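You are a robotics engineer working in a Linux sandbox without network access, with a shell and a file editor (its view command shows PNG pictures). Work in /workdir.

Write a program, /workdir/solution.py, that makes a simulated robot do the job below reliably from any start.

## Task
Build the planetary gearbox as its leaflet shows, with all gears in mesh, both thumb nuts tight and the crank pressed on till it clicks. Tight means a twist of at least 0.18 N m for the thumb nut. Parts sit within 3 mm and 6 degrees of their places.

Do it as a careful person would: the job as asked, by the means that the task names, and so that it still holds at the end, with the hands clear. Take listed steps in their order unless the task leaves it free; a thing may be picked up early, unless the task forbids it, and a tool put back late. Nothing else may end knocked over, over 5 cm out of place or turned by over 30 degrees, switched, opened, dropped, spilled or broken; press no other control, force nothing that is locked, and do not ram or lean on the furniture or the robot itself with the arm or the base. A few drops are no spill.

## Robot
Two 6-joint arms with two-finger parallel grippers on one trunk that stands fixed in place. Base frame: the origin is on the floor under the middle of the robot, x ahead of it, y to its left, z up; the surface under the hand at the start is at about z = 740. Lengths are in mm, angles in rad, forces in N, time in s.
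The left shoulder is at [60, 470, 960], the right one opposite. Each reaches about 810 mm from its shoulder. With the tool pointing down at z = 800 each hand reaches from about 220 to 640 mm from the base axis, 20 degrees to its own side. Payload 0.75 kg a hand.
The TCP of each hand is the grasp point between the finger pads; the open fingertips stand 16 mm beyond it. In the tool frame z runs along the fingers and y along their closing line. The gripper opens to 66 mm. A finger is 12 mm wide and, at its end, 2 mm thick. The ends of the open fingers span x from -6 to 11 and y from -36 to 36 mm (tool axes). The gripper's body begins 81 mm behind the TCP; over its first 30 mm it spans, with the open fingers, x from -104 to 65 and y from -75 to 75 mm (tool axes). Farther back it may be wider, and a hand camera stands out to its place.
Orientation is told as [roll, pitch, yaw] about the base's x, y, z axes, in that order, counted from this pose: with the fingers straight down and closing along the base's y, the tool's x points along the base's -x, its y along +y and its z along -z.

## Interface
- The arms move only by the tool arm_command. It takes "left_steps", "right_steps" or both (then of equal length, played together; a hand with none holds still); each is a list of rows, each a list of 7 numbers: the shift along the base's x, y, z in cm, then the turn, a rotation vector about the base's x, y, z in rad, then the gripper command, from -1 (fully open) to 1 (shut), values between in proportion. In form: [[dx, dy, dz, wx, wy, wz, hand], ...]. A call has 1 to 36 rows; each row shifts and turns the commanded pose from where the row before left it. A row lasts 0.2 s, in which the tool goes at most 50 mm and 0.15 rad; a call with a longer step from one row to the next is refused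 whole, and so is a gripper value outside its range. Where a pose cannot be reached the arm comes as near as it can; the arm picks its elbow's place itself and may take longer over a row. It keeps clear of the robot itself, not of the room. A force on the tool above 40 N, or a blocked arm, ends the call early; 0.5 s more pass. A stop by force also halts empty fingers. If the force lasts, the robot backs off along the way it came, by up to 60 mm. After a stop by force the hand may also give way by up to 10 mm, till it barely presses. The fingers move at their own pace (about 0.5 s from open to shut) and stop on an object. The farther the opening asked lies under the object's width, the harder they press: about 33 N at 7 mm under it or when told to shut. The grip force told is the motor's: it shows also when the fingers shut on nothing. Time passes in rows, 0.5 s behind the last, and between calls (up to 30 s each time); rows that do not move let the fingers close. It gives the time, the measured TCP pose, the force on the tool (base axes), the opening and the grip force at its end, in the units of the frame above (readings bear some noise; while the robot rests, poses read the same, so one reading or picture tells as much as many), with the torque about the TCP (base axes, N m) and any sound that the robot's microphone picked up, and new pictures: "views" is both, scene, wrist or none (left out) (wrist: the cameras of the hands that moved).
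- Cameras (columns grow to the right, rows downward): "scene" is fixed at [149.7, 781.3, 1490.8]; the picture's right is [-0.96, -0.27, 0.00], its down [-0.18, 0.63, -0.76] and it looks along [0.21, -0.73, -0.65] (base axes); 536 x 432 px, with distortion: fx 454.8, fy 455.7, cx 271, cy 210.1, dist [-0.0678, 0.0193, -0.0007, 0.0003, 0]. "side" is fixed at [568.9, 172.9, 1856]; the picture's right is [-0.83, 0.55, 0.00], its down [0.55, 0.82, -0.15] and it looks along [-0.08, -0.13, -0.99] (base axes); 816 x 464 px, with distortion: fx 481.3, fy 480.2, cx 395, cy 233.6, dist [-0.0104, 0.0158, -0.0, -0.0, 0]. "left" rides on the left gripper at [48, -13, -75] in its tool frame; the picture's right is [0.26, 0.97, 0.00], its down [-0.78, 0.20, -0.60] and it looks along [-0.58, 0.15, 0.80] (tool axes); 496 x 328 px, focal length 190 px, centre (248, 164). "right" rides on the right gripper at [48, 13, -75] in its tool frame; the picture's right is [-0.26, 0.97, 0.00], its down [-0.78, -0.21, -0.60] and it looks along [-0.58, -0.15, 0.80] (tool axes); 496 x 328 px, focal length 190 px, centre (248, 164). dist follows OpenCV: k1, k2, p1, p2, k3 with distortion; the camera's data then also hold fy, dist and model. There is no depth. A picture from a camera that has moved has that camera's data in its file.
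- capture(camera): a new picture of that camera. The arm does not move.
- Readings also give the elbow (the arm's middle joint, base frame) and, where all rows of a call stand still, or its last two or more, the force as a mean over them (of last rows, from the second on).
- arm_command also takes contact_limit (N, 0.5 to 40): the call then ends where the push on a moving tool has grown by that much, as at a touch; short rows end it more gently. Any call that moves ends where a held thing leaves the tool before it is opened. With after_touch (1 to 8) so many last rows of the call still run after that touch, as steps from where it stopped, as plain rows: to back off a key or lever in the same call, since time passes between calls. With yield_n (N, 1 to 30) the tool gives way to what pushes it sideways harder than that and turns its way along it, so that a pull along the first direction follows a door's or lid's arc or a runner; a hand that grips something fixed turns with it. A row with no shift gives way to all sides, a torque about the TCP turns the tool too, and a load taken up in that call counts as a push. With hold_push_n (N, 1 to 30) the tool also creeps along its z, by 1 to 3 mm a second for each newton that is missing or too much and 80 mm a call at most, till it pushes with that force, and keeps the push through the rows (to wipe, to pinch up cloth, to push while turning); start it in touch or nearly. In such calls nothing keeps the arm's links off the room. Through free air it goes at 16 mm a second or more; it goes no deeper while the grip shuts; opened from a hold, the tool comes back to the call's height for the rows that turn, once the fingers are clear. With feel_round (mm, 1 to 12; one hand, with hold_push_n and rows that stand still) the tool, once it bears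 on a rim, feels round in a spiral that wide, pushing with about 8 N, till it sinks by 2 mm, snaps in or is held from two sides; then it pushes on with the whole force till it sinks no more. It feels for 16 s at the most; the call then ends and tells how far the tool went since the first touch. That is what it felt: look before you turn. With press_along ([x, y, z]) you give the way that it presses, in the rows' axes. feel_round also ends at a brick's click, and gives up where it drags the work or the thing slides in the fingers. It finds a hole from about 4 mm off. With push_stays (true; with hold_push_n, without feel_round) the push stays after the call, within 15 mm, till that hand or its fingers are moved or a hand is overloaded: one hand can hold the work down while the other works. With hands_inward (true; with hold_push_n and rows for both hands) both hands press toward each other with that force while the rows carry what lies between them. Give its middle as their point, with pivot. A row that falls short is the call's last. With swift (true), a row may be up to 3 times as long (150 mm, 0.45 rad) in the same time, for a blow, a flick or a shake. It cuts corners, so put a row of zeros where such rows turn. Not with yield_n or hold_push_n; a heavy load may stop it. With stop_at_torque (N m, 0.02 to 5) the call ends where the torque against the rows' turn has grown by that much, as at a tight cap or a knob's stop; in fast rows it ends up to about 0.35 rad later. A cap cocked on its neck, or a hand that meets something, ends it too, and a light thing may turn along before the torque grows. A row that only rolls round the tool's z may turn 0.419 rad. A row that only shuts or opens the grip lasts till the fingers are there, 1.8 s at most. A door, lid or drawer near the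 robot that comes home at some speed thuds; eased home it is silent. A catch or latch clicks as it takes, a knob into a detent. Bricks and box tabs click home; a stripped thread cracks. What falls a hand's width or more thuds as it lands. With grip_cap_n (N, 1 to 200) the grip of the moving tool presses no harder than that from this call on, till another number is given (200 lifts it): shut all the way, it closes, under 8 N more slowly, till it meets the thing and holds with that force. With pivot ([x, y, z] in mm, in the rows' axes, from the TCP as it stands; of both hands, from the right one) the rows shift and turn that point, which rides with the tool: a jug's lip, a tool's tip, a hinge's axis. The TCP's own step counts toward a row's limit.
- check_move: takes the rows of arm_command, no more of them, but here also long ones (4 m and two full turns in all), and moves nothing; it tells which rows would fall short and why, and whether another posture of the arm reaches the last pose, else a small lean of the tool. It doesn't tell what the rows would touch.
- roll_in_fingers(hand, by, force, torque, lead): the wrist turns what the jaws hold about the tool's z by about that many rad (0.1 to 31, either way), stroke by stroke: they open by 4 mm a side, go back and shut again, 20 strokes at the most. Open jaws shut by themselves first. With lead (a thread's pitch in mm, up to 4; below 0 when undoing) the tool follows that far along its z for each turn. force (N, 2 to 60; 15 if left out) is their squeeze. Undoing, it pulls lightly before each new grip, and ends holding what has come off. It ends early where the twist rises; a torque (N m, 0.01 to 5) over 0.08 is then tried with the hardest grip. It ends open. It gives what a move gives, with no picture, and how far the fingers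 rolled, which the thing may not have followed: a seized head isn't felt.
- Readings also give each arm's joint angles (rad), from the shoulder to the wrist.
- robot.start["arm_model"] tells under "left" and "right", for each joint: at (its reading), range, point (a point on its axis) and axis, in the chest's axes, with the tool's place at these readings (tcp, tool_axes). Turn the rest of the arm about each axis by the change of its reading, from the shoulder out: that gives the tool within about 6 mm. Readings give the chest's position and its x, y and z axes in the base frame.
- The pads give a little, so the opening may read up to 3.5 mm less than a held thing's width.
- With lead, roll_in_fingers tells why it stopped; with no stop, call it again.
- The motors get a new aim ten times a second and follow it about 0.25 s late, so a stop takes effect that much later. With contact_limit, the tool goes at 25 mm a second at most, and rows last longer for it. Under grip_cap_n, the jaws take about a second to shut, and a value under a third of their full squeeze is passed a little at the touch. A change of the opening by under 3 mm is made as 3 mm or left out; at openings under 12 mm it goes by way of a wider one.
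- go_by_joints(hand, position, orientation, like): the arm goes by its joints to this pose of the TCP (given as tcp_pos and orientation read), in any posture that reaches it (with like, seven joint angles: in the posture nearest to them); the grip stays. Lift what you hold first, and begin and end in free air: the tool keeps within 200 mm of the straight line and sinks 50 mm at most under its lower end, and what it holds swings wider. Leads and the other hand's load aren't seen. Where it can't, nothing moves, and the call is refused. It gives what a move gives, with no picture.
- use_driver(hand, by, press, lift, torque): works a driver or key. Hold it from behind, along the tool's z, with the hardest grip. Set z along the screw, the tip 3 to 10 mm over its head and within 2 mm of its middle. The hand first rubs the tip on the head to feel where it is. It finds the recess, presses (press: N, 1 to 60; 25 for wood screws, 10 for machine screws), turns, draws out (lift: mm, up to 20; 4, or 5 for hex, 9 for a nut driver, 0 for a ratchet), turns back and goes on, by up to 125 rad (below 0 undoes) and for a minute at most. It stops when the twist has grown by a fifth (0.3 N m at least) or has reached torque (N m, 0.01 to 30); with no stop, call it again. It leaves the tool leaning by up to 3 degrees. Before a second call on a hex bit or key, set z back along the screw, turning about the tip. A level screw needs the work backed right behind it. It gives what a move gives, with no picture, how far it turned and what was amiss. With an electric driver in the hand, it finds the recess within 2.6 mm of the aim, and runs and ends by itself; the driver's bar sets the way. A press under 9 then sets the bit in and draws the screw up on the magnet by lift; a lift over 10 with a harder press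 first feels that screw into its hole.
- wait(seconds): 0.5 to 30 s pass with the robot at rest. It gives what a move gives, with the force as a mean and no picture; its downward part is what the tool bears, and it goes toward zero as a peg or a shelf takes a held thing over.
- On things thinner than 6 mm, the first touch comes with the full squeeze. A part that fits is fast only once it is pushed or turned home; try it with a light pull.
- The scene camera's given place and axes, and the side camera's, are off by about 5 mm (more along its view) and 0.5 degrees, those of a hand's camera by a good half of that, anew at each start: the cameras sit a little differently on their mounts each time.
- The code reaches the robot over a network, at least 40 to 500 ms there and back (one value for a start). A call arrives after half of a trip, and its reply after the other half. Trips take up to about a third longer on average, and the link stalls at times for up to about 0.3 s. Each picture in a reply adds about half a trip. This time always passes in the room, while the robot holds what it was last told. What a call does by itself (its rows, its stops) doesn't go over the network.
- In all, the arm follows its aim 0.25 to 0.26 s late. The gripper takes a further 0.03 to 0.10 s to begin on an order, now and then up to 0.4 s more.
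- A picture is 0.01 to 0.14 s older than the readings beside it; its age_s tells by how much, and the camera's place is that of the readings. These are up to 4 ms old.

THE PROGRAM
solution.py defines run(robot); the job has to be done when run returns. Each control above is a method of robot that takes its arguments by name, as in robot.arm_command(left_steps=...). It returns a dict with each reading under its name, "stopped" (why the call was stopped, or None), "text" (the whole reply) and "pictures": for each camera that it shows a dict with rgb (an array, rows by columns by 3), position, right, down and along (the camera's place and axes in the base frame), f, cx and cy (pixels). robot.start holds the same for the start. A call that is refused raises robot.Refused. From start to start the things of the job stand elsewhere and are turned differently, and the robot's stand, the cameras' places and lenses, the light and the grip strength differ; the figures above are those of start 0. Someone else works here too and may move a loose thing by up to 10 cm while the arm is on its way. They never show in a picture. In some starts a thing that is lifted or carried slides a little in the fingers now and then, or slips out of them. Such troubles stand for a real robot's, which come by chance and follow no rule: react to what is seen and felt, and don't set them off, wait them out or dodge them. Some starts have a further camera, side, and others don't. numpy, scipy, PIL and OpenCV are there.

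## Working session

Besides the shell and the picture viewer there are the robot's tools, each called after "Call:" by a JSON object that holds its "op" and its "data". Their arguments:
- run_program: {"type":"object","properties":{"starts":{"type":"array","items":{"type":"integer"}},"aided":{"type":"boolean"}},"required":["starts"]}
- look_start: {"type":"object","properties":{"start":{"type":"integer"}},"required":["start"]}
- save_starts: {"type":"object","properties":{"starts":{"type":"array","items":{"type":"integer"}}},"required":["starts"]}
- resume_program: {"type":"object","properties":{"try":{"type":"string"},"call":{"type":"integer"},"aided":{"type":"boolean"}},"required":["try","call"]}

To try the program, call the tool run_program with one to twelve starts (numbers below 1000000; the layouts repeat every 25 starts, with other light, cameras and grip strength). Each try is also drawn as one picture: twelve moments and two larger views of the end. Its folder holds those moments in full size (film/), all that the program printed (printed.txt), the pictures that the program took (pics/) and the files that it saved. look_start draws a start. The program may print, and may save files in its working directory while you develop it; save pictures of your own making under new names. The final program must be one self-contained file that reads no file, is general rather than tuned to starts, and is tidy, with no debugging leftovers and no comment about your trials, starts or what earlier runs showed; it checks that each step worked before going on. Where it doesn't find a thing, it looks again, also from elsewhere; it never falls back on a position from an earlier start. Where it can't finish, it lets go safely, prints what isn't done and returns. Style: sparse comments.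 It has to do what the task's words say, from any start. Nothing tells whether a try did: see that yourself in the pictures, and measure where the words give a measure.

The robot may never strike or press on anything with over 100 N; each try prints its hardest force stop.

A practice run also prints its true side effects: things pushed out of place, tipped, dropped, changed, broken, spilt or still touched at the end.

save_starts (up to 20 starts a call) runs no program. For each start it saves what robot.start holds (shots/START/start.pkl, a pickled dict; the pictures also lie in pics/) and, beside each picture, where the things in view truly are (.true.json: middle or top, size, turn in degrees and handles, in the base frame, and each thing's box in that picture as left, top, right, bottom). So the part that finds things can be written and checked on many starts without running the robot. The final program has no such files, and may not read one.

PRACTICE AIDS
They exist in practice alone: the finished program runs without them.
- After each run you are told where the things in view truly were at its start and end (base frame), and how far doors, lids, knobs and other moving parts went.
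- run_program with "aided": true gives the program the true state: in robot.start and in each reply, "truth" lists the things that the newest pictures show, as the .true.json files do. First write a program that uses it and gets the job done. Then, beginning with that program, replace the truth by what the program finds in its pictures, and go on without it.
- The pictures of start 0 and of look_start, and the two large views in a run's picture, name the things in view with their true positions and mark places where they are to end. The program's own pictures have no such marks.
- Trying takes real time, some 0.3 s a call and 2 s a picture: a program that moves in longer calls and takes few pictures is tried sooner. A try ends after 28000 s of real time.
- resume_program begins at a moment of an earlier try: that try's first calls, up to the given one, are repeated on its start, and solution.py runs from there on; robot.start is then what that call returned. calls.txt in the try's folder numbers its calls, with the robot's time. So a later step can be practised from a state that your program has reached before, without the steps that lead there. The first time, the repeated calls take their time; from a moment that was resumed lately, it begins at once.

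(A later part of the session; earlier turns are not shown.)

```bash
cd /workdir; cat src/a_geom.py src/b_shape.py src/c_parts.py
```

```text
"""Builds the planetary gearbox with two soft arms, guided by the hand cameras."""
import functools
import itertools

import cv2
import numpy as np
from scipy.spatial import ConvexHull
from scipy.spatial.transform import Rotation

PI = np.pi
DEG = PI / 180
TABLE = 740.0
UP = np.array([0.0, 0.0, 1.0])
DOWN = np.diag([-1.0, 1.0, -1.0])
norm = np.linalg.norm


# ---------------------------------------------------------------- poses

def rot(w):
    return cv2.Rodrigues(np.asarray(w, float))[0]


def rotvec(R):
    axis = np.array([R[2, 1] - R[1, 2], R[0, 2] - R[2, 0], R[1, 0] - R[0, 1]]) / 2
    cosine = (np.trace(R) - 1) / 2
    return unit(axis) * np.arctan2(norm(axis), cosine) if cosine > -0.9 else Rotation.from_matrix(R).as_rotvec()


def rot_y(a):
    return rot([0, a, 0])


def rot_z(a):
    return rot([0, 0, a])


def pose(p=(0, 0, 0), R=None):
    T = np.eye(4)
    T[:3, 3] = p
    if R is not None:
        T[:3, :3] = R
    return T


def flat_pose(x, y, z=TABLE, yaw=0.0):
    return pose([x, y, z], rot_z(yaw))


def inv(T):
    return pose(-T[:3, :3].T @ T[:3, 3], T[:3, :3].T)


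def apply(T, P):
    return np.asarray(P, float) @ T[:3, :3].T + T[:3, 3]


def nudged(T, x):
    """T shifted by x[:3] and turned by x[3:], in its own axes."""
    return T @ pose(x[:3], rot(x[3:]))


def offset(A, B):
    D = inv(A) @ B
    return np.r_[D[:3, 3], rotvec(D[:3, :3])]


def shifted(T, d):
    return pose(d) @ T


def turned(T, w, about):
    return pose(about) @ pose(R=rot(w)) @ pose(-np.asarray(about, float)) @ T


def unit(v):
    return v / (norm(v, axis=-1, keepdims=True) + 1e-12)


def wrap(a, period=2 * PI):
    return (a + period / 2) % period - period / 2


def heading(v):
    return np.arctan2(v[1], v[0])


def yaw_of(T):
    return heading(T[:, 0])


def on_table(T):
    return flat_pose(*T[:2, 3], yaw=yaw_of(T))


def tilt_of(T):
    return np.arccos(np.clip(T[2, 2], -1, 1))


def polar(r, a):
    return np.array([r * np.cos(a), r * np.sin(a), 0.0])


def aligning(a, b):
    """The shortest rotation vector that takes direction a to b."""
    axis = np.cross(a, b)
    return unit(axis) * np.arctan2(norm(axis), np.dot(a, b))


# ---------------------------------------------------------------- shapes

class Shape:
    """A part made of upright cylinders (x, y, r, z0, z1), convex blocks and bores.

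    It keeps sample points along its edges, and voxels to tell what it hides."""
    CELL = 0.5

    def __init__(self, paint, rounds=(), blocks=(), bores=(), metal=(), spacing=1.6):
        self.paint, self.spacing = paint, spacing
        self.rounds = [(*c, True) for c in rounds] + [(*c, False) for c in metal]
        corners = [np.array([[x - r, y - r, z0], [x + r, y + r, z1]]) for x, y, r, z0, z1, _ in self.rounds]
        corners = np.vstack(corners + list(blocks))
        self.low, self.high = corners.min(0), corners.max(0)
        self.origin = self.low - 2 * self.CELL
        self.solid = np.zeros(((self.high - self.origin) / self.CELL).astype(int) + 3, bool)
        edges = []
        for x, y, r, z0, z1, painted in self.rounds:
            self._fill_round(x, y, r, z0, z1, True)
            edges += [self._rim(x, y, r, z0, 1, -1, painted), self._rim(x, y, r, z1, 1, 1, painted)]
        cut = [(x, y, r, z0, z1, False) for x, y, r, z0, z1 in bores]
        for c in cut:
            self._fill_round(*c)
        for block in blocks:
            edges += self._add_block(block)
        for c in cut:
            if c[2] < 20:
                self._fill_round(*c)
        for x, y, r, z0, z1 in bores:
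            edges += [self._rim(x, y, r, z0, -1, -1, True), self._rim(x, y, r, z1, -1, 1, True)]
        edges = np.vstack(edges)
        P, N1, N2 = edges[:, :3], edges[:, 6:9], edges[:, 9:12]
        free = ~self.holds(P + 0.7 * N1 - 0.3 * N2) & ~self.holds(P + 0.7 * N2 - 0.3 * N1)
        blunt = (N1 * N2).sum(1) > 0.5
        self.edges = edges[np.where(blunt, ~self.holds(P + 0.6 * unit(N1 + N2)), free)]
        sides = [self._rim(x, y, r, z, 1, 1, 0)[:, :3] for x, y, r, z0, z1, _ in self.rounds for z in np.arange(z0 + 4, z1, 6)]
        skin = np.vstack([self.edges[:, :3], *sides])
        self.skin = skin[np.unique((skin / 3).round(), axis=0, return_index=True)[1]]

    def _cells(self, low, high):
        a, b = ((np.array([low, high]) - self.origin) / self.CELL).astype(int)
        box = tuple(slice(max(i, 0), min(j + 1, n)) for i, j, n in zip(a, b, self.solid.shape))
        axes = [(np.arange(s.start, s.stop) + 0.5) * self.CELL + o for s, o in zip(box, self.origin)]
        return self.solid[box], np.meshgrid(*axes, indexing="ij", sparse=True)

    def _fill_round(self, x, y, r, z0, z1, value):
        cells, (X, Y, Z) = self._cells([x - r, y - r, z0], [x + r, y + r, z1])
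        cells[((X - x) ** 2 + (Y - y) ** 2 < r * r) & (Z > z0) & (Z < z1)] = value

    def _rim(self, x, y, r, z, outward, upward, painted):
        a = np.linspace(0, 2 * PI, max(16, int(2 * PI * r / self.spacing)), endpoint=False)
        c, s, o = np.cos(a), np.sin(a), np.zeros(len(a))
        return np.c_[x + r * c, y + r * s, o + z, -s, c, o, outward * c, outward * s, o, o, o, o + upward, o + painted]

    def _add_block(self, V):
        hull = ConvexHull(V)
        cells, (X, Y, Z) = self._cells(V.min(0), V.max(0))
        inside = True
        for a, b, c, d in np.unique(hull.equations.round(5), axis=0):
            inside = inside & (a * X + b * Y + c * Z + d < 0)
        cells |= inside
        edges = []
        for i, others in enumerate(hull.neighbors):
            for j in others[others > i]:
                n1, n2 = hull.equations[i, :3], hull.equations[j, :3]
                if n1 @ n2 < 0.99:
                    a, b = V[np.intersect1d(hull.simplices[i], hull.simplices[j])]
                    n = int(norm(b - a) / self.spacing + 0.3)
                    along = (np.arange(n)[:, None] + 0.5) / max(n, 1)
                    edges.append(np.c_[a + along * (b - a), np.tile(np.r_[unit(b - a), n1, n2, 1], (n, 1))])
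        return edges

    def holds(self, P):
        i = ((P - self.origin) / self.CELL).astype(np.int32)
        np.clip(i, 0, np.array(self.solid.shape, np.int32) - 1, out=i)
        return self.solid[i[..., 0], i[..., 1], i[..., 2]]

    def blocks_rays(self, eye, P, beyond=False):
        """Whether the part lies on the way from the eye to each point (or behind it)."""
        length = norm(P - eye, axis=1)
        D = (P - eye) / length[:, None] + 1e-9
        a, b = (self.low - eye) / D, (self.high - eye) / D
        near, far = np.maximum(np.minimum(a, b).max(1), 0), np.maximum(a, b).min(1)
        near, far = (np.maximum(near, length), far) if beyond else (near, np.minimum(far, length))
        hit = np.zeros(len(P), bool)
        k = np.flatnonzero(far > near)
        if len(k):
            n = int(min((far - near)[k].max() / 0.9, 70)) + 2
            t = near[k, None] + (far - near)[k, None] * np.linspace(0, 1, n)
            hit[k] = self.holds(eye + t[..., None] * D[k, None]).any(1)
        return hit

    def outline(self, eye):
        """The edge points seen from the eye: place, tangent, outward direction, and whether
        the part's paint ends there."""
        rows = [self.edges]
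        for x, y, r, z0, z1, painted in self.rounds:
            d = eye[:2] - [x, y]
            if norm(d) > r + 1:
                z = np.arange(z0 + 1, z1 - 0.5, self.spacing)
                for side in (-1, 1):
                    n = polar(1, heading(d) + side * np.arccos(r / norm(d)))
                    toward = 0.1 * np.r_[unit(d), 0]
                    row = np.r_[x + r * n[0], y + r * n[1], 0, UP, n + toward, n - toward, painted]
                    rows.append(row + np.outer(z, np.eye(13)[2]))
        E = np.vstack(rows)
        view = unit(eye - E[:, :3])
        f1, f2 = (E[:, 6:9] * view).sum(1), (E[:, 9:12] * view).sum(1)
        rim = (f1 > 0) != (f2 > 0)
        crease = (np.minimum(f1, f2) > 0.15) & ((E[:, 6:9] * E[:, 9:12]).sum(1) < 0.3)
        keep = (rim | crease) & (np.abs((E[:, 3:6] * view).sum(1)) < 0.97)
        E, view, rim = E[keep], view[keep], rim[keep]
        P, mean = E[:, :3], unit(E[:, 6:9] + E[:, 9:12])
        out = unit(np.cross(E[:, 3:6], view))
        out *= np.where((out * mean).sum(1) < 0, -1, 1)[:, None]
        probe = P + 0.6 * np.where(rim[:, None], out, mean)
        seen = ~self.blocks_rays(eye, probe)
        border = rim & (E[:, 12] > 0) & ~self.blocks_rays(eye, probe + 0.3 * out, beyond=True)
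        return P[seen], E[seen, 3:6], out[seen], border[seen]


def slab(outline, z0, z1):
    return np.array([[x, y, z] for z in (z0, z1) for x, y in outline], float)


def around(block, n, phase=0.0):
    return [block @ rot_z(phase + 2 * PI * k / n).T for k in range(n)]


def tooth(root, tip, root_half, tip_half, z0, z1, point=2.0, drop=1.5):
    """A tooth on the x axis, with pointed ends."""
    flanks = slab([(root, -root_half), (root, root_half), (tip, -tip_half), (tip, tip_half)], z0 + point, z1 - point)
    return np.vstack([flanks, [[root, 0, z0], [root, 0, z1], [tip, 0, z0 + drop], [tip, 0, z1 - drop]]])


# ---------------------------------------------------------------- the parts

STUD_X, PIN_R = 62.0, 30.0
D = dict(plate=10.0, foot=4.0, px=77.3, py=54.3, spacer_r=8.6, spacer_h=31.0, stud_r=2.5, stud_h=92.0, post_r=4.8, post_h=65.0, th_r=2.5, th_z=82.0, sx=62.0,
         root=12.0, tip=17.1, rh=2.2, th=0.6, point=1.4, drop=0.9, pl_hole=5.2, pl_phase=0.0,
         ring_r=54.5, ring_root=47.8, ring_tip=43.0, rrh=3.1, rth=0.7, ear_r=8.3, ear_hole=3.9, ring_phase=0.0, rpoint=1.8, rdrop=0.6,
         g_r=23.7, g_h=12.0, g_p0=12.0, g_p1=17.0, g_top=29.0, pin=5.0, pin_r=30.0, arm_end=37.3, arm_w=6.3, arm_root=13.0, arm_w0=12.0, hub_r=16.0, c_hole=5.2,
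         r_p0=15.0, r_p1=20.0, r_top=32.2, r_phase=0.0,
         s_h=15.0, s_r1=9.0, s_h1=25.0, s_r2=6.0, s_top=36.0, s_phase=0.0,
         b_hole=5.3, b_w=3.1, b_cage=10.6, b_top=6.0, b_r=11.8, b_h=9.0, br_hole=9.5, br_ear=3.2, n_r=12.5, n_z=4.0, n_hole=3.3,
         k_hub=12.0, k_hub_h=11.5, k_len=34.2, k_w=8.4, k_end=8.2, k_a1=7.8, k_knob=7.0, k_top=30.4, k_hole=6.4)


def build(name, D=D):
    from types import SimpleNamespace
    d = SimpleNamespace(**D)

    def gear(z1, phase):
        return around(tooth(d.root - 0.5, d.tip, d.rh, d.th, 0, z1, d.point, d.drop), 12, phase)

    def arms(z0, z1):
        return around(slab([(d.arm_root - 8, -d.arm_w0), (d.arm_root - 8, d.arm_w0), (d.arm_end, -d.arm_w), (d.arm_end, d.arm_w)], z0, z1), 3)

    def pins(z0, z1):
        return [(*polar(d.pin_r, k * 2 * PI / 3)[:2], d.pin, z0, z1) for k in range(3)]

    def rect(x, y, z):
        return slab([(-x, -y), (x, -y), (x, y), (-x, y)], 0, z)
    if name == "base":
        studs = [(s * d.sx, 0, r, z0, z1) for s in (-1, 1) for r, z0, z1 in ((d.spacer_r, d.plate, d.spacer_h), (d.stud_r, d.spacer_h, d.th_z), (d.th_r, d.th_z, d.stud_h))]
        return Shape(None, studs + [(0, 0, d.post_r, d.plate, d.post_h)], [rect(d.px, d.py, d.plate - d.foot) + d.foot * UP], spacing=2.5)
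    if name == "bearing":
        return Shape(None, [(0, 0, d.b_r, 0, d.b_w), (0, 0, d.b_cage, d.b_w, d.b_h - d.b_w), (0, 0, d.b_r, d.b_h - d.b_w, d.b_h)],
                     bores=[(0, 0, d.b_hole, 0, d.b_h - 1), (0, 0, d.b_top, d.b_h - 1, d.b_h)], spacing=1.0)
    if name == "planet":
        return Shape("yellow", [(0, 0, d.root, 0, 14)], gear(14, d.pl_phase), [(0, 0, d.pl_hole, 0, 14)], spacing=1.3)
    if name == "ring":
        return Shape("blue", [(0, 0, d.ring_r, 0, 20)] + [(s * d.sx, 0, d.ear_r, 0, 20) for s in (-1, 1)],
                     around(tooth(d.ring_root + 0.5, d.ring_tip, d.rrh, d.rth, 0, 20, d.rpoint, d.rdrop), 36, d.ring_phase),
                     [(0, 0, d.ring_root, 0, 20)] + [(s * d.sx, 0, d.ear_hole, 0, 20) for s in (-1, 1)], spacing=2.2)
    if name == "green":
        return Shape("green", [(0, 0, d.g_r, 0, d.g_h), (0, 0, d.hub_r, d.g_h, d.g_p1)], arms(d.g_p0, d.g_p1), [(0, 0, d.c_hole, 0, d.g_p1)], pins(d.g_p1, d.g_top))
    if name == "red":
        return Shape("red", [(0, 0, d.root, 0, d.r_p0), (0, 0, d.hub_r, d.r_p0, d.r_p1)], arms(d.r_p0, d.r_p1) + gear(d.r_p0 + 1, d.r_phase),
                     [(0, 0, d.c_hole, 0, d.r_p1)], pins(d.r_p1, d.r_top))
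    if name == "sun":
        return Shape(None, [(0, 0, d.root, 0, d.s_h), (0, 0, d.s_r1, d.s_h, d.s_h1), (0, 0, d.s_r2, d.s_h1, d.s_top)], gear(d.s_h, d.s_phase), spacing=1.3)
    if name == "bridge":
        return Shape("black", blocks=[rect(72, 18, 8)], bores=[(0, 0, d.br_hole, 0, 8)] + [(s * d.sx, 0, d.br_ear, 0, 8) for s in (-1, 1)], spacing=2.0)
    if name == "nut":
        return Shape("black", [(0, 0, d.n_r, d.n_z, 14)], bores=[(0, 0, d.n_hole, 0, 14)], metal=[(0, 0, 8, 0, d.n_z)], spacing=1.0)
    if name == "crank":
        return Shape("orange", [(0, 0, d.k_hub, 0, d.k_hub_h), (d.k_len, 0, d.k_end, 0, d.k_a1), (d.k_len, 0, d.k_knob, d.k_a1, d.k_top)],
                     [slab([(8, -d.k_w), (8, d.k_w), (d.k_len, -d.k_end), (d.k_len, d.k_end)], 0, d.k_a1)], [(0, 0, d.k_hole, 0, d.k_hub_h)], spacing=1.2)


SHAPES = {n: build(n) for n in "base bearing planet ring green red sun bridge nut crank".split()}


PERIOD = dict(base=PI, bearing=0, planet=PI / 6, ring=PI, green=2 * PI / 3, red=2 * PI / 3, sun=PI / 6, bridge=PI, nut=0, crank=2 * PI)
COUNT = dict(base=1, bearing=1, planet=6, ring=2, green=1, red=1, sun=1, bridge=1, nut=2, crank=1)
# How the parts can lie on the table: upright, but the crank also on either side.
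RESTS = {name: [np.eye(4)] for name in SHAPES}
RESTS["crank"] += [pose([0, 0, 12], rot_y(6.8 * DEG) @ rot([side * 92 * DEG, 0, 0])) for side in (-1, 1)]
```

```bash
cd /workdir; cat src/d_vision.py
```

```text
# ---------------------------------------------------------------- pictures

def ramp(x, low, high):
    return np.clip((x - low) / (high - low), 0, 1)


def sample(image, uv):
    flat = uv.reshape(len(uv), -1, 2).astype(np.float32)
    out = cv2.remap(image, flat, None, cv2.INTER_LINEAR, borderMode=cv2.BORDER_REPLICATE)
    return out.reshape(uv.shape[:-1] + image.shape[2:])


def slopes(image):
    return np.dstack([cv2.Sobel(image, cv2.CV_32F, 1, 0), cv2.Sobel(image, cv2.CV_32F, 0, 1)]) / 8


class Picture:
    """A picture, white balanced so that the table top reads 1."""

    def __init__(self, shot):
        self.shot, self.arm, self.q = shot, None, None
        self.read = pose(shot["position"], np.c_[shot["right"], shot["down"], shot["along"]])
        self.f, self.centre = shot["f"], np.array([shot["cx"], shot["cy"]]) - 0.5
        self.raw = shot["rgb"].astype(np.float32)
        self.size = np.array(self.raw.shape[1::-1])
        self.free = np.ones(self.raw.shape[:2], np.float32)
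        self.balance(self.raw[::3, ::3].reshape(-1, 3))

    def balance(self, pixels):
        level = pixels.mean(1)
        grey = pixels[(np.ptp(pixels, axis=1) < 0.22 * level) & (level > 75) & (level < 235)]
        self.rgb = self.raw / (np.median(grey, 0) if len(grey) > 100 else np.full(3, 150, np.float32))
        self._paints = {}

    @property
    def eye(self):
        return self.arm.eye(self.q)

    def project(self, Q):
        return Q[..., :2] / np.maximum(Q[..., 2:], 1.0) * self.f + self.centre

    def rays(self, uv):
        uv = (np.asarray(uv, float) - self.centre) / self.f
        return unit(np.concatenate([uv, np.ones(uv.shape[:-1] + (1,))], -1))

    def inside(self, uv, margin=2):
        return ((uv > margin) & (uv < self.size - 1 - margin)).all(-1)

    def hide(self, points):
        uv = self.project(apply(inv(self.eye), points))
        cv2.fillConvexPoly(self.free, cv2.convexHull(np.clip(uv, -3000, 3000).astype(np.int32)), 0)

    def paint(self, name):
        """How much each pixel looks like that paint, from 0 to 1."""
        if name not in self._paints:
            r, g, b = cv2.split(cv2.GaussianBlur(self.rgb, (0, 0), 0.6))
            top = np.maximum(np.maximum(r, g), b) + 0.08
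            low = np.minimum(np.minimum(r, g), b)
            hue, tint = (g - b) / np.maximum(r - b, 0.02), (top - 0.08 - low) / top
            self._paints[name] = {
                "yellow": lambda: ramp((r - b) / top, 0.18, 0.38) * ramp(hue, 0.48, 0.6) * ramp(hue, 1.2, 1.05),
                "orange": lambda: ramp((r - b) / top, 0.25, 0.45) * ramp(hue, 0.15, 0.24) * ramp(hue, 0.58, 0.48),
                "red": lambda: ramp((r - g) / top, 0.15, 0.33) * ramp(hue, 0.24, 0.14),
                "green": lambda: ramp((g - r) / top, 0.12, 0.28) * ramp((g - b) / top, 0.08, 0.18),
                "blue": lambda: ramp((b - r) / top, 0.2, 0.38) * ramp((b - g) / top, 0.1, 0.2),
                "black": lambda: ramp(top, 0.9, 0.65) * ramp(tint, 0.4, 0.25),
                "paper": lambda: ramp(low, 1.12, 1.3),
                "table": lambda: ramp(low, 0.5, 0.65) * ramp(low, 1.35, 1.18) * ramp(tint, 0.25, 0.15),
                "metal": lambda: cv2.dilate(ramp(norm(slopes(g), axis=2), 0.012, 0.04), np.ones((3, 3)))
                * ramp(cv2.blur(tint, (5, 5)), 0.26, 0.16) * ramp(cv2.blur(g, (7, 7)), 0.55, 0.7),
            }[name]().astype(np.float32)
        return self._paints[name]


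class Edges:
    """The places across a model's edges where the picture has an edge."""
    STEP, PEAKS = 0.5, 4

    def __init__(self, pic, T, parts, screens, reach):
        eye, found, whole = inv(T)[:3, 3], [], 1
        for shape, place in parts:
            P, along, out, border = shape.outline(apply(inv(place), eye))
            P, along, out = apply(place, P), along @ place[:3, :3].T, out @ place[:3, :3].T
            Q, whole = apply(T, P), whole + len(P)
            uv = pic.project(Q)
            keep = pic.inside(uv, 3) & (Q[:, 2] > 15)
            if keep.any():
                keep &= sample(pic.free, uv[:, None])[:, 0] > 0.5
            for other, spot in [*parts, *screens]:
                if spot is not place and keep.any():
                    back = inv(spot)
                    keep[keep] = ~other.blocks_rays(apply(back, eye), apply(back, P[keep] + 0.7 * out[keep]))
            if keep.any():
                P, uv = P[keep], uv[keep]
                t = unit(pic.project(apply(T, P + 0.1 * along[keep])) - uv)
                n = t[:, ::-1] * [1, -1]
                n *= np.sign(((pic.project(apply(T, P + 0.1 * out[keep])) - uv) * n).sum(1) + 1e-9)[:, None]
                found.append((P, uv, n, *self._peaks(pic, uv, n, t, reach, shape.paint, border[keep])))
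        self.count = sum(len(f[0]) for f in found)
        self.share = self.count / whole
        if found:
            self.P, self.uv, self.n, self.at, self.power, self.worth = map(np.concatenate, zip(*found))

    def _peaks(self, pic, uv, n, t, reach, paint, border):
        s = np.arange(-reach - 2, reach + 2.1, self.STEP)
        line = uv[:, None] + s[:, None] * n[:, None]
        colour = sum(sample(pic.rgb, line + k * t[:, None]) for k in (-0.7, 0, 0.7)) / 3
        slope = norm(colour[:, 2:] - colour[:, :-2], axis=2) / (2 * self.STEP * np.sqrt(3))
        slope = cv2.GaussianBlur(slope, (5, 1), 0.9)[:, 2:-2]
        power = slope ** 2 / (slope ** 2 + (0.035 * (colour[:, 3:-3].mean(2) + 0.3)) ** 2)
        worth = np.ones(len(uv))
        if paint:
            like = sample(pic.paint(paint), line)
            within, beyond = like[:, :-6], like[:, 6:]
            power *= np.where(border[:, None], 0.05 + 0.95 * within * (1 - 0.75 * beyond),
                              0.05 + 0.95 * np.maximum(within, beyond))
            worth[~border] = 0.6
        power *= (sample(pic.free, line[:, 3:-3]) > 0.5) & pic.inside(line[:, 3:-3], 1)
        a, b, c = slope[:, :-2], slope[:, 1:-1], slope[:, 2:]
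        power = power[:, 1:-1] * ((b > a) & (b >= c)) * (0.5 + 0.5 * b / (b.max(1, keepdims=True) + 1e-6))
        at = s[4:-4] + self.STEP * np.clip(0.5 * (a - c) / np.minimum(a - 2 * b + c, -1e-9), -1, 1)
        best = np.argsort(-power, axis=1)[:, :self.PEAKS]
        return np.take_along_axis(at, best, 1), np.take_along_axis(power, best, 1), worth

    def pull(self, pic, T, width):
        """Residuals across the edges at pose T, their weights and their Jacobian."""
        Q = apply(T, self.P)
        gap = self.at - ((pic.project(Q) - self.uv) * self.n).sum(1)[:, None]
        w = self.power * np.exp(-0.5 * (gap / width) ** 2)
        mass = w.sum(1)
        residual = (w * gap).sum(1) / (mass + 1e-9)
        g = np.c_[self.n, -(self.n * Q[:, :2]).sum(1) / Q[:, 2]] * (pic.f / Q[:, 2:]) @ T[:3, :3]
        return residual, self.worth * 1.2 * mass / (mass + 0.2), np.c_[g, np.cross(self.P, g)], w.max(1)


class Fit:
    def __init__(self, T, score=0.0, count=0, share=0.0, info=None):
        self.T, self.score, self.count, self.share = T, score, count, share
        self.info = np.zeros((6, 6)) if info is None else info


def fit_pose(pic, parts, T, spread, screens=(), reaches=(8, 4, 2), prior=None):
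    """Fits rigidly joined (shape, place) parts to a picture. T takes their frame to the
    camera's; spread is its doubt in mm and rad along their axes. The screens, given in
    the camera's frame, only hide."""
    prior = T if prior is None else prior
    stiff = np.diag(np.asarray(spread, float) ** -2.0)
    for reach in reaches:
        edges = Edges(pic, T, parts, [(s, inv(T) @ place) for s, place in screens], reach + 1)
        if edges.count < 12:
            return Fit(T)
        for width in np.maximum(reach * np.array([0.6, 0.6, 0.5, 0.4, 0.3, 0.3]), 0.7):
            r, w, J, near = edges.pull(pic, T, width)
            w = w / (1 + 0.4 * width ** 2)
            info = J.T @ (J * w[:, None])
            T = nudged(T, np.linalg.solve(info + stiff, J.T @ (w * r) + stiff @ offset(T, prior)))
    near = edges.pull(pic, T, 0.9)[3]
    return Fit(T, float(np.average(near, weights=edges.worth)), edges.count, edges.share, info)
```

```bash
cd /workdir; cat src/e_arm.py
```

```text
# ---------------------------------------------------------------- the hand

OPEN, TIP = 66.0, 16.0
SEEN_AT = np.array([0.0, -0.48, 1.0])


def prism(profile, y0, y1):
    return np.array([[x, y, z] for y in (y0, y1) for x, z in profile], float)


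# Convex blocks in the tool's axes; a finger's y counts from its pad.
FINGER = [np.vstack([prism([(-2.5, 16), (8, 16)], 0, 1.6), prism([(-21.5, -40), (19.5, -40)], 5.3, 25)]),
          prism([(19, -39), (25, -47), (27.6, -52), (27.6, -57), (24, -60.5), (19, -61), (-24, -61), (-21.5, -40)], 6, 25),
          prism([(20, -60), (22, -78), (-24, -78), (-24, -60)], 6, 26)]
BODY = [prism([(-40, -79), (40, -79), (40, -150), (-40, -150)], -76, 76),
        prism([(-104, -81), (-40, -81), (-40, -150), (-110, -150)], -28, 28),
        prism([(38, -70), (66, -78), (70, -130), (38, -130)], -36, 36)]
FINGER_PLANES, BODY_PLANES = ([np.unique(ConvexHull(b).equations.round(4), axis=0) for b in part] for part in (FINGER, BODY))


def hand_gap(T, width, points, enough=15.0):
    """How far the points stay from the hand with its tool at T."""
    P = apply(inv(T), points)
    P[:, 1] = np.abs(P[:, 1])
    beside = P[(P[:, 1] < width / 2 + 26 + enough) & (np.abs(P[:, 0]) < 28 + enough) & (P[:, 2] < TIP + enough)] - [0, width / 2, 0]
    behind = P[P[:, 2] < enough - 70]
    low = apply(T, np.vstack(BODY))[:, 2].min() - TABLE - 10
    return min(low, *((Q @ planes[:, :3].T + planes[:, 3]).max(1).min(initial=enough)
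                      for Q, blocks in ((beside, FINGER_PLANES), (behind, BODY_PLANES)) for planes in blocks))


class FingerLines:
    """The long straight edges of the open fingers, as the hand's camera sees them."""
    paint = "black"

    def __init__(self, width):
        rows = []
        for a, b, out in (([8.95, 3.07, 12], [15.5, 16.69, -20], 1), ([-4.07, 0.6, 11], [-18.15, 4.34, -30], -1)):
            for side in (-1, 1):
                P = (np.linspace(a, b, 32) + [0, width / 2, 0]) * [1, side, 1]
                rows.append(np.c_[P, np.tile(np.r_[unit(P[-1] - P[0]), out, 0.5 * out * side, 0], (32, 1))])
        self.rows = np.vstack(rows)

    def outline(self, eye):
        return self.rows[:, :3], self.rows[:, 3:6], self.rows[:, 6:], np.ones(len(self.rows), bool)


# ---------------------------------------------------------------- the arms

class Arm:
    """One arm. Poses are true ones as far as its calibration knows; q are joint readings."""
    LOW = np.array([-2.9, -1.7, 0.4, -2.9, 0.16, -2.98])
    HIGH = np.array([2.9, 1.21, 2.95, 2.9, 2.12, 2.98])
    PLAY = np.array([5.5, 12.5, 5, 2, 2, 4.5]) * 1e-3
    STIFFNESS = np.array([150, 200, 170, 100, 150, 10])
    # Doubts of the calibration: joint zeros, the shoulder's place, the hand's seat.
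    DOUBT = np.r_[np.full(6, 2.5 * DEG), np.full(3, 3.0), np.full(3, 1.5), np.full(3, 0.4 * DEG)]

    def __init__(self, robot, name):
        self.robot, self.name = robot, name
        self.side = -1 if name == "left" else 1
        self.shoulder = np.array([60.0, -470.0 * self.side, 960.0])
        self.errors = np.zeros(len(self.DOUBT))
        self.grip, self.clicked = -1.0, False
        # The held part, its pose in the tool's frame as last seen and as gripped, and where it lay.
        self.held = self.carried = self.gripped = self.taken_from = None
        self.take(robot.start)
        self.mount = self.told_mount = inv(self.reading) @ Picture(robot.start["pictures"][name]).read
        self.forget_aim()

    def take(self, reply):
        turn = Rotation.from_euler("xyz", reply[self.name + "_orientation"]).as_matrix()
        self.reading = pose(reply[self.name + "_tcp_pos"], turn @ DOWN)
        self.q = self.joints(self.reading)
        self.width = reply[self.name + "_gripper_width"]
        self.force = np.array(reply[self.name + "_ft_force"])
        self.twist = -np.dot(reply[self.name + "_ft_torque"], self.reading[:3, 2])
        self.clicked |= any(sound in str(reply.get("heard")) for sound in ("snap", "click"))
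        self.reply = reply

    @staticmethod
    def lifted(q):
        """The aim that leaves the joints at q under the arm's own weight."""
        upper, fore = 60 * np.cos(q[1]) + 300 * np.sin(q[1]), 300 * np.sin(q[1] + q[2])
        return q - 1e-3 * np.array([0, 0.065 * (upper + fore) - 9, 0.04 * fore - 4, 0, 0, 0])

    def forget_aim(self):
        """After a stop the robot aims at where the arm is. The lag is each joint's, falling and rising."""
        self.aim, self.lag = self.lifted(self.q), np.array([self.PLAY, -self.PLAY])

    def forward(self, q):
        R = rot_z(self.side * q[0]) @ rot_y(q[1])
        p = self.shoulder + R @ [60, 0, 300]
        R = R @ rot_y(q[2])
        wrist = p + 300 * R[:, 2]
        R = R @ rot_z(self.side * q[3]) @ rot_y(q[4]) @ rot_z(self.side * q[5])
        return pose(wrist + 200 * R[:, 2], R)

    def joints(self, T):
        w = T[:3, 3] - 200 * T[:3, 2] - self.shoulder
        upper, crook = np.hypot(60, 300), np.arctan2(60, 300)
        bend = np.arccos(np.clip((w @ w - upper ** 2 - 300 ** 2) / (600 * upper), -1, 1))
        lift = np.arctan2(norm(w[:2]), w[2]) - np.arctan2(300 * np.sin(bend), upper + 300 * np.cos(bend))
        M = (rot_z(heading(w)) @ rot_y(lift + bend)).T @ T[:3, :3]
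        return np.array([self.side * heading(w), lift - crook, bend + crook, self.side * heading(M[:, 2]),
                         np.arccos(np.clip(M[2, 2], -1, 1)), self.side * np.arctan2(M[2, 1], -M[2, 0])])

    def tool_at(self, q, errors=None):
        e = self.errors if errors is None else errors
        return nudged(shifted(self.forward(q + e[:6]), e[6:9]), e[9:15])

    @property
    def tool(self):
        return self.tool_at(self.q)

    def solve(self, T):
        e = self.errors
        return self.joints(shifted(T, -e[6:9]) @ inv(nudged(np.eye(4), e[9:15]))) - e[:6]

    def room(self, T):
        """How far the joints stay from their ends at T, in rad; below zero it is out of reach."""
        q = self.solve(T)
        return min((q - self.LOW).min(), (self.HIGH - q).min())

    def straight(self, q0, q1, shares):
        p0, p1 = self.forward(q0)[:3, 3], self.forward(q1)[:3, 3]
        return [self.joints(pose(p0 + s * (p1 - p0), self.forward(q0 + s * (q1 - q0))[:3, :3])) for s in shares]

    def path(self, poses, pace):
        """Joint readings row by row, straight from pose to pose and eased at both ends."""
        rows, q0 = [], self.q
        for T in poses:
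            q1 = self.solve(T)
            move = offset(self.forward(q0), self.forward(q1))
            n = int(max(norm(move[:3]) / pace, norm(move[3:]) / 0.11, abs(q1[5] - q0[5]) / 0.11)) + 1
            steps = np.r_[0.4, np.ones(n - 1), 0.7, 0.3] if n > 1 else np.ones(1)
            rows += self.straight(q0, q1, np.cumsum(steps) / steps.sum())
            q0 = q1
        return rows

    def go(self, *poses, pace=32.0, free=True, **options):
        """Moves through the poses, aiming beyond each joint's friction. Tells why it stopped, if it did."""
        aims, last, way = [], self.q, np.zeros(6)
        for q in self.path(poses, pace):
            moves = np.abs(q - last) > 4e-4
            way = np.where(moves, np.sign(q - last), way)
            last = np.where(moves, q, last)
            aims.append(self.lifted(q) - self.lag.mean(0) + way * (self.lag[0] - self.lag[1]) / 2)
        before = self.q
        stopped = self.play(aims, **options)
        if free and not stopped:
            self.learn(way, np.abs(self.q - before).max() > 0.05)
        return stopped

    def learn(self, way, far):
        if far:
            self.lag = 0.4 * self.lag + 0.6 * np.array([self.PLAY, -self.PLAY])
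        for j in np.flatnonzero(way):
            k = int(way[j] > 0)
            miss = self.lifted(self.q)[j] - self.aim[j] - self.lag[k, j]
            self.lag[k, j] += miss * (0.3 if far else 0.45)
            self.lag[1 - k, j] += miss * (0.3 if far else 0.2)
        middle = self.lag.mean(0)
        play = np.clip((self.lag[0] - self.lag[1]) / 2, 0.4 * self.PLAY, 1.8 * self.PLAY)
        self.lag = np.array([middle + play, middle - play])

    def play(self, aims, still=1, **options):
        rows, A = [], self.forward(self.aim)
        for q in aims:
            B = self.forward(q)
            shift, turn = B[:3, 3] - A[:3, 3], rotvec(B[:3, :3] @ A[:3, :3].T)
            n = int(max(norm(shift) / 48, norm(turn) / 0.145)) + 1
            rows += [[*(shift / n / 10), *(turn / n), self.grip]] * n
            A = B
        rows += [[0, 0, 0, 0, 0, 0, self.grip]] * still
        for k in range(0, len(rows), 36):
            self.take(self.robot.arm_command(**{self.name + "_steps": rows[k:k + 36]}, **options))
            if self.reply["stopped"]:
                self.forget_aim()
                return self.reply["stopped"]
        self.aim = aims[-1] if aims else self.aim
        return None

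    def roll(self, angle, **options):
        """Turns the tool about its z by the last joint alone."""
        n = int(abs(angle) / 0.144) + 1
        return self.play([self.aim + np.eye(6)[5] * self.side * angle * k / n for k in range(1, n + 1)], **options)

    def rolled(self, T, angle):
        """T turned about its z till the last joint stands at that angle."""
        return T @ pose(R=rot_z(angle - self.side * self.solve(T)[5]))

    def rest(self, T=None, push=0.0):
        """Aims so that the arm would rest at T, or where it is, pushing straight down with that force."""
        q = self.q if T is None else self.solve(T)
        lever = np.array([self.forward(q + step)[2, 3] for step in 1e-3 * np.eye(6)]) - self.forward(q)[2, 3]
        return self.play([self.lifted(q) - self.lag.mean(0) - push * lever / self.STIFFNESS], still=2)

    def feel(self):
        """Feels round for the way down, and tells whether it came to bear. If not, it backs off till
        the robot notes the change of force and so aims anew."""
        bears = self.play([], still=5, hold_push_n=5, feel_round=4)
        if not bears:
            self.forget_aim()
            self.go(shifted(self.tool, 10 * UP), pace=3, free=False, contact_limit=0.5)
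        return bool(bears)

    def miss(self, T):
        return T[:3, 3] - self.tool[:3, 3]

    def settle(self, T, across=0.6, height=1.2, tries=5):
        for _ in range(tries):
            miss = self.miss(T)
            if norm(miss[:2]) < across and abs(miss[2]) < height and norm(offset(self.tool, T)[3:]) < 0.012 + 0.006 * across:
                break
            self.go(T)

    def set_opening(self, width):
        self.grip = float(np.clip(1 - 2 * width / OPEN, -1, 1))

    def open_to(self, width, **options):
        self.set_opening(width)
        return self.play([], still=3, **options)

    def look(self):
        return self.view(self.robot.capture(camera=self.name)["pictures"][self.name])

    def view(self, shot):
        """A picture of the hand's camera, with its place and with the fingers masked."""
        pic = Picture(shot)
        pic.arm, pic.q = self, self.joints(pic.read @ inv(self.told_mount))
        hidden = np.zeros(pic.free.shape, np.uint8)
        for side in (-1, 1):
            for block, margin in zip(FINGER, (4, 9, 12)):
                uv = pic.project(apply(inv(self.mount), (block + [0, self.width / 2, 0]) * [1, side, 1]))
                hull = cv2.convexHull(np.clip(uv, -3000, 3000).round().astype(np.int32))
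                cv2.fillConvexPoly(hidden, hull, 1)
                cv2.polylines(hidden, [hull], True, 1, margin)
        pic.free = 1 - hidden.astype(np.float32)
        v, u = np.nonzero(pic.free[::4, ::4])
        eye = pic.eye
        rays = pic.rays(4 * np.c_[u, v]) @ eye[:3, :3].T
        x = eye[0, 3] + rays[:, 0] * (eye[2, 3] - TABLE) / np.maximum(-rays[:, 2], 1e-3)
        near = (x > 250) & (x < 660)
        if near.sum() > 400:
            pic.balance(pic.raw[4 * v[near], 4 * u[near]])
        return pic

    def eye(self, q, errors=None):
        return self.tool_at(q, errors) @ self.mount

    def find_mount(self, shots):
        """Where the camera sits, from how the open fingers show in its pictures."""
        lines, told = [(FingerLines(self.width), np.eye(4))], inv(self.told_mount)
        spread, found = [3, 3, 3, 0.001, 0.001, 0.001], []
        for shot in shots:
            pic = Picture(shot)
            fits = [fit_pose(pic, lines, nudged(told, [x, y, 0, 0, 0, 0]), spread, reaches=(10, 5, 2), prior=told)
                    for x, y in ((0, 0), (4, 0), (-4, 0), (0, 4), (0, -4))]
            best = max(fits, key=lambda fit: fit.score)
            if best.score > 0.55:
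                found.append(offset(told, best.T))
        if found:
            self.mount = inv(nudged(told, np.median(found, 0)))

    def viewpoint(self, point, distance, turn=0.0, lean=0.0):
        """A tool pose within reach that shows the point clear of the fingers, or None."""
        out = heading(point - self.shoulder)
        for tilt in np.arange(lean, 56 * DEG, 5 * DEG):
            R = rot_z(out) @ rot_y(-tilt) @ rot_z(turn - out) @ DOWN
            T = pose(point - R @ apply(self.mount, distance * unit(SEEN_AT)), R)
            if self.room(T) > 0.05:
                return T
        return None
```

```bash
cd /workdir; cat src/f_find.py
```

```text
# ---------------------------------------------------------------- finding things

AREA = np.array([[200.0, -700.0], [840.0, 620.0]])
GRID = 2.5
LEAFLET_HALF = 212.0


def top_view(pic, image, height, box):
    """The image laid on a level plane, with x down the rows, and where that is valid."""
    x, y = (np.arange(a, b, GRID) for a, b in box.T)
    P = np.dstack([*np.meshgrid(x, y, indexing="ij"), np.full((len(x), len(y)), TABLE + height)])
    eye = pic.eye
    Q = apply(inv(eye), P)
    uv = pic.project(Q)
    steep = eye[2, 3] - P[..., 2] > 0.5 * norm(Q, axis=2)
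    valid = (steep & (Q[..., 2] > 20) & pic.inside(uv)) * (sample(pic.free, uv) > 0.9)
    return sample(image, uv), valid.astype(np.float32)


def correlate(image, kernel):
    return cv2.filter2D(image, -1, kernel.astype(np.float32), borderType=cv2.BORDER_CONSTANT)


def mean_under(image, valid, kernel, least):
    seen = correlate(valid, kernel)
    return np.where(seen > least * kernel.sum(), correlate(image * valid, kernel) / np.maximum(seen, 1e-3), np.nan)


def grid_round(radius, yaw):
    steps = np.arange(-int(radius / GRID), int(radius / GRID) + 1) * GRID
    return np.dstack([*np.meshgrid(steps, steps, indexing="ij"), np.zeros((len(steps),) * 2)]) @ rot_z(yaw)


@functools.lru_cache(None)
def stencil(name, rest, yaw):
    """Masks of a part from above, and of the table round it."""
    shape = SHAPES[name]
    flat = grid_round(norm(np.maximum(-shape.low, shape.high)[:2]) + 22, yaw)
    inside = np.any([shape.holds(apply(inv(RESTS[name][rest]), flat + z * UP)) for z in range(2, 30, 2)], 0)
    away = cv2.distanceTransform((~inside).astype(np.uint8), cv2.DIST_L2, 3) * GRID
    return inside, (away > 7) & (away < 16)


def window(mask, pad):
    i, j = np.nonzero(mask)
    return np.s_[max(i.min() - pad, 0):i.max() + pad, max(j.min() - pad, 0):j.max() + pad]


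def plate_scores(pic, box):
    """How well the picture's edges follow the base plate's outline, for each yaw."""
    grey, valid = top_view(pic, pic.rgb.mean(2), 5, box)
    valid = cv2.erode(valid, np.ones((3, 3)))
    if valid.any():
        part = window(valid, 15)
        dy, dx = cv2.split(slopes(cv2.GaussianBlur(grey[part], (0, 0), 0.7)))
        edge = ((dx + 1j * dy) ** 2 / (dx ** 2 + dy ** 2 + 0.012 ** 2)) * valid[part]
        for yaw in np.arange(0, PI, 7.5 * DEG):
            x, y, _ = np.abs(grid_round(100, yaw)).transpose(2, 0, 1)
            ends, sides = (np.abs(x - 78) < 5) & (y < 52), (np.abs(y - 55) < 5) & (x < 75)
            along = correlate((edge * np.exp(-2j * yaw)).real.astype(np.float32), 1.0 * ends - sides)
            yield part, 0, yaw, 1.8 * along / (ends | sides).sum()


def stencil_scores(pic, name, box):
    """How well the picture's paint fills the part's outline with bare table round it."""
    layers = np.dstack([pic.paint(SHAPES[name].paint or "metal"), pic.paint("table")])
    layers, valid = top_view(pic, layers, min(0.6 * SHAPES[name].high[2], 14), box)
    solid = cv2.erode(layers[..., 0] * valid, np.ones((3, 3))) > 0.6
    if solid.sum() > 8:
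        part = window(solid, len(stencil(name, 0, 0.0)[0]) // 2)
        paint, table = cv2.split(layers[part])
        yaws = np.arange(0, PERIOD[name], 12 * DEG) if PERIOD[name] > 1 else [0.0]
        for rest, yaw in itertools.product(range(len(RESTS[name])), yaws):
            inside, outside = stencil(name, rest, yaw)
            clutter = mean_under(paint + 0.6 * (1 - table), valid[part], outside, 0.35)
            yield part, rest, yaw, mean_under(paint, valid[part], inside, 0.55) - clutter


def candidates(pic, name, box):
    """Rough footings at which the picture may show such a part."""
    best = np.zeros((*np.ceil((box[1] - box[0]) / GRID).astype(int), 3))
    for part, rest, yaw, score in plate_scores(pic, box) if name == "base" else stencil_scores(pic, name, box):
        better = score > best[part][..., 0]
        best[part][better] = np.c_[score[better], np.tile([rest, yaw], (better.sum(), 1))]
    clear = int(max(SHAPES[name].high[0], 22) / GRID)
    for _ in range(COUNT[name] + 2):
        i, j = np.unravel_index(best[..., 0].argmax(), best.shape[:2])
        score, rest, yaw = best[i, j]
        if score < 0.45:
            break
        yield flat_pose(*(box[0] + GRID * np.array([i, j])), yaw=yaw), int(rest), score
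        best[max(i - clear, 0):i + clear + 1, max(j - clear, 0):j + clear + 1, 0] = 0


class Sighting:
    """A part on the table in one picture; the fit is that of its footing, a level frame."""

    def __init__(self, pic, name, rest, fit):
        self.arm, self.q, self.name, self.rest, self.fit = pic.arm, pic.q, name, rest, fit
        self.weight = max(fit.score - 0.3, 0) * fit.share * min(1.0, 250 / norm(fit.T[:3, 3]))

    @property
    def T(self):
        return self.arm.eye(self.q) @ self.fit.T

    @property
    def spot(self):
        """Where the line of sight meets the table."""
        eye, p = self.arm.eye(self.q)[:3, 3], self.T[:3, 3]
        return (eye + (p - eye) * (eye[2] - TABLE) / (eye[2] - p[2]))[:2]


def sight(pic, name, footing, rest, doubt, reaches=(7, 4, 2), screens=()):
    """The best fit of a part near that footing; doubt is that of its height, in mm."""
    parts, back = [(SHAPES[name], RESTS[name][rest])], inv(pic.eye)
    spread = [20, 20, doubt, doubt * 0.006, doubt * 0.006, 0.3]
    starts = [flat_pose(0, 0, 0, a) for a in ((0, -0.17, 0.17) if PERIOD[name] == PI / 6 else (0,))]
    if name == "bearing":
        starts += [pose(polar(3, a)) for a in np.arange(4) * PI / 2]
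    screens = [(shape, back @ T) for shape, T in screens]
    fits = [fit_pose(pic, parts, back @ footing @ start, spread, screens, reaches, back @ on_table(footing) @ start) for start in starts]
    return Sighting(pic, name, rest, max(fits, key=lambda fit: fit.score))


def detect(pic, names, doubt, near=None, within=320.0):
    centre = pic.eye[:2, 3] if near is None else near[:2]
    box = np.clip([centre - within, centre + within], *AREA)
    for name in names:
        for footing, rest, rough in candidates(pic, name, box):
            seen = sight(pic, name, footing, rest, doubt)
            seen.weight *= min(rough, 0.8) / 0.8
            if seen.weight > 0.03:
                yield seen


def gather(sightings, gate):
    """Groups sightings by part, the best supported group first."""
    groups = []
    for seen in sorted(sightings, key=lambda s: -s.weight):
        spot = seen.spot
        for group, centre in groups:
            if group[0].name == seen.name and norm(spot - centre) < gate:
                group.append(seen)
                break
        else:
            groups.append(([seen], spot))
    return sorted((group for group, _ in groups), key=lambda group: -sum(s.weight for s in group))


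def choose(groups, wanted):
    """The best groups, so many of each name, that don't stand in one another. Painted parts go first."""
    chosen = []
    for group in sorted(groups, key=lambda g: g[0].name in ("sun", "bearing")):
        name, T = group[0].name, group[0].T
        if sum(g[0].name == name for g in chosen) < wanted.get(name, 0) and not any(overlap(name, T, g[0].name, g[0].T) for g in chosen):
            chosen.append(group)
    return chosen


def overlap(name, T, other, U):
    def covers(name, T, point):
        p = apply(inv(T), point)[:2]
        return ((p > SHAPES[name].low[:2] - 8) & (p < SHAPES[name].high[:2] + 8)).all()
    return covers(name, T, U[:3, 3]) or covers(other, U, T[:3, 3])


def calibrate(arms, groups, rounds=4):
    """Finds the arms' errors from groups of sightings of parts that stood still. Gives their footings."""
    m = len(Arm.DOUBT)
    places = np.array([[*g[0].spot, yaw_of(g[0].T)] for g in groups])
    for k in range(rounds):
        size = m * len(arms) + places.size
        H = np.diag(np.r_[np.tile(Arm.DOUBT, len(arms)), np.tile([100, 100, 1.0], len(groups))] ** -2.0)
        b = -H @ np.r_[np.concatenate([arm.errors for arm in arms]), np.zeros(places.size)]
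        for i, group in enumerate(groups):
            for seen in (s for s in group if s.rest == group[0].rest):
                arm, T = seen.arm, seen.T
                twist = wrap(yaw_of(T) - places[i, 2], PERIOD[seen.name] or 1e-9)
                r = offset(flat_pose(*places[i, :2], yaw=yaw_of(T) - twist), T)
                J = np.zeros((6, size))
                first = m * arms.index(arm)
                for j, step in enumerate(np.diag(Arm.DOUBT * 1e-3)):
                    J[:, first + j] = offset(T, arm.eye(seen.q, arm.errors + step) @ seen.fit.T) / step[j]
                first = m * len(arms) + 3 * i
                J[:3, first:first + 2], J[5, first + 2] = -T[:2, :3].T, -1
                local = np.r_[np.full(3, 0.6 + 0.004 * norm(seen.fit.T[:3, 3])), np.full(3, 0.4 * DEG)]
                W = np.linalg.inv(np.linalg.inv(seen.fit.info * 40 / seen.fit.count + 1e-6 * np.eye(6)) + np.diag(local ** 2))
                W /= 1 + (r @ W @ r) / (12 * 4 ** max(rounds - 2 - k, 0))
                H += J.T @ W @ J
                b -= J.T @ W @ r
        step = np.linalg.solve(H, b)
        for a, arm in enumerate(arms):
            arm.errors = arm.errors + step[m * a:m * a + m]
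        places += step[m * len(arms):].reshape(-1, 3)
    return [flat_pose(x, y, yaw=yaw) for x, y, yaw in places]


def find_leaflet(pics):
    """The middle of the leaflet's lower edge, with x pointing behind it, or None."""
    views = [top_view(pic, pic.paint("paper"), 0, AREA) for pic in pics]
    seen = sum(valid for _, valid in views)
    paper = (sum(image * valid for image, valid in views) / np.maximum(seen, 1))[int(350 / GRID):]
    best = 0.25, None
    for yaw in np.arange(-40, 41, 2) * DEG:
        x, y, _ = grid_round(LEAFLET_HALF + 35, yaw).transpose(2, 0, 1)
        on = (x > 0) & (x < 22) & (np.abs(y) < LEAFLET_HALF)
        off = (x > -25) & (x < 10) & (np.abs(y) < LEAFLET_HALF + 25) & ~on
        score = correlate(paper, on / on.sum() - off / off.sum())
        i, j = np.unravel_index(score.argmax(), score.shape)
        if score[i, j] > best[0]:
            best = score[i, j], flat_pose(*(AREA[0] + [350, 0] + GRID * np.array([i, j])), yaw=yaw)
    return best[1]
```

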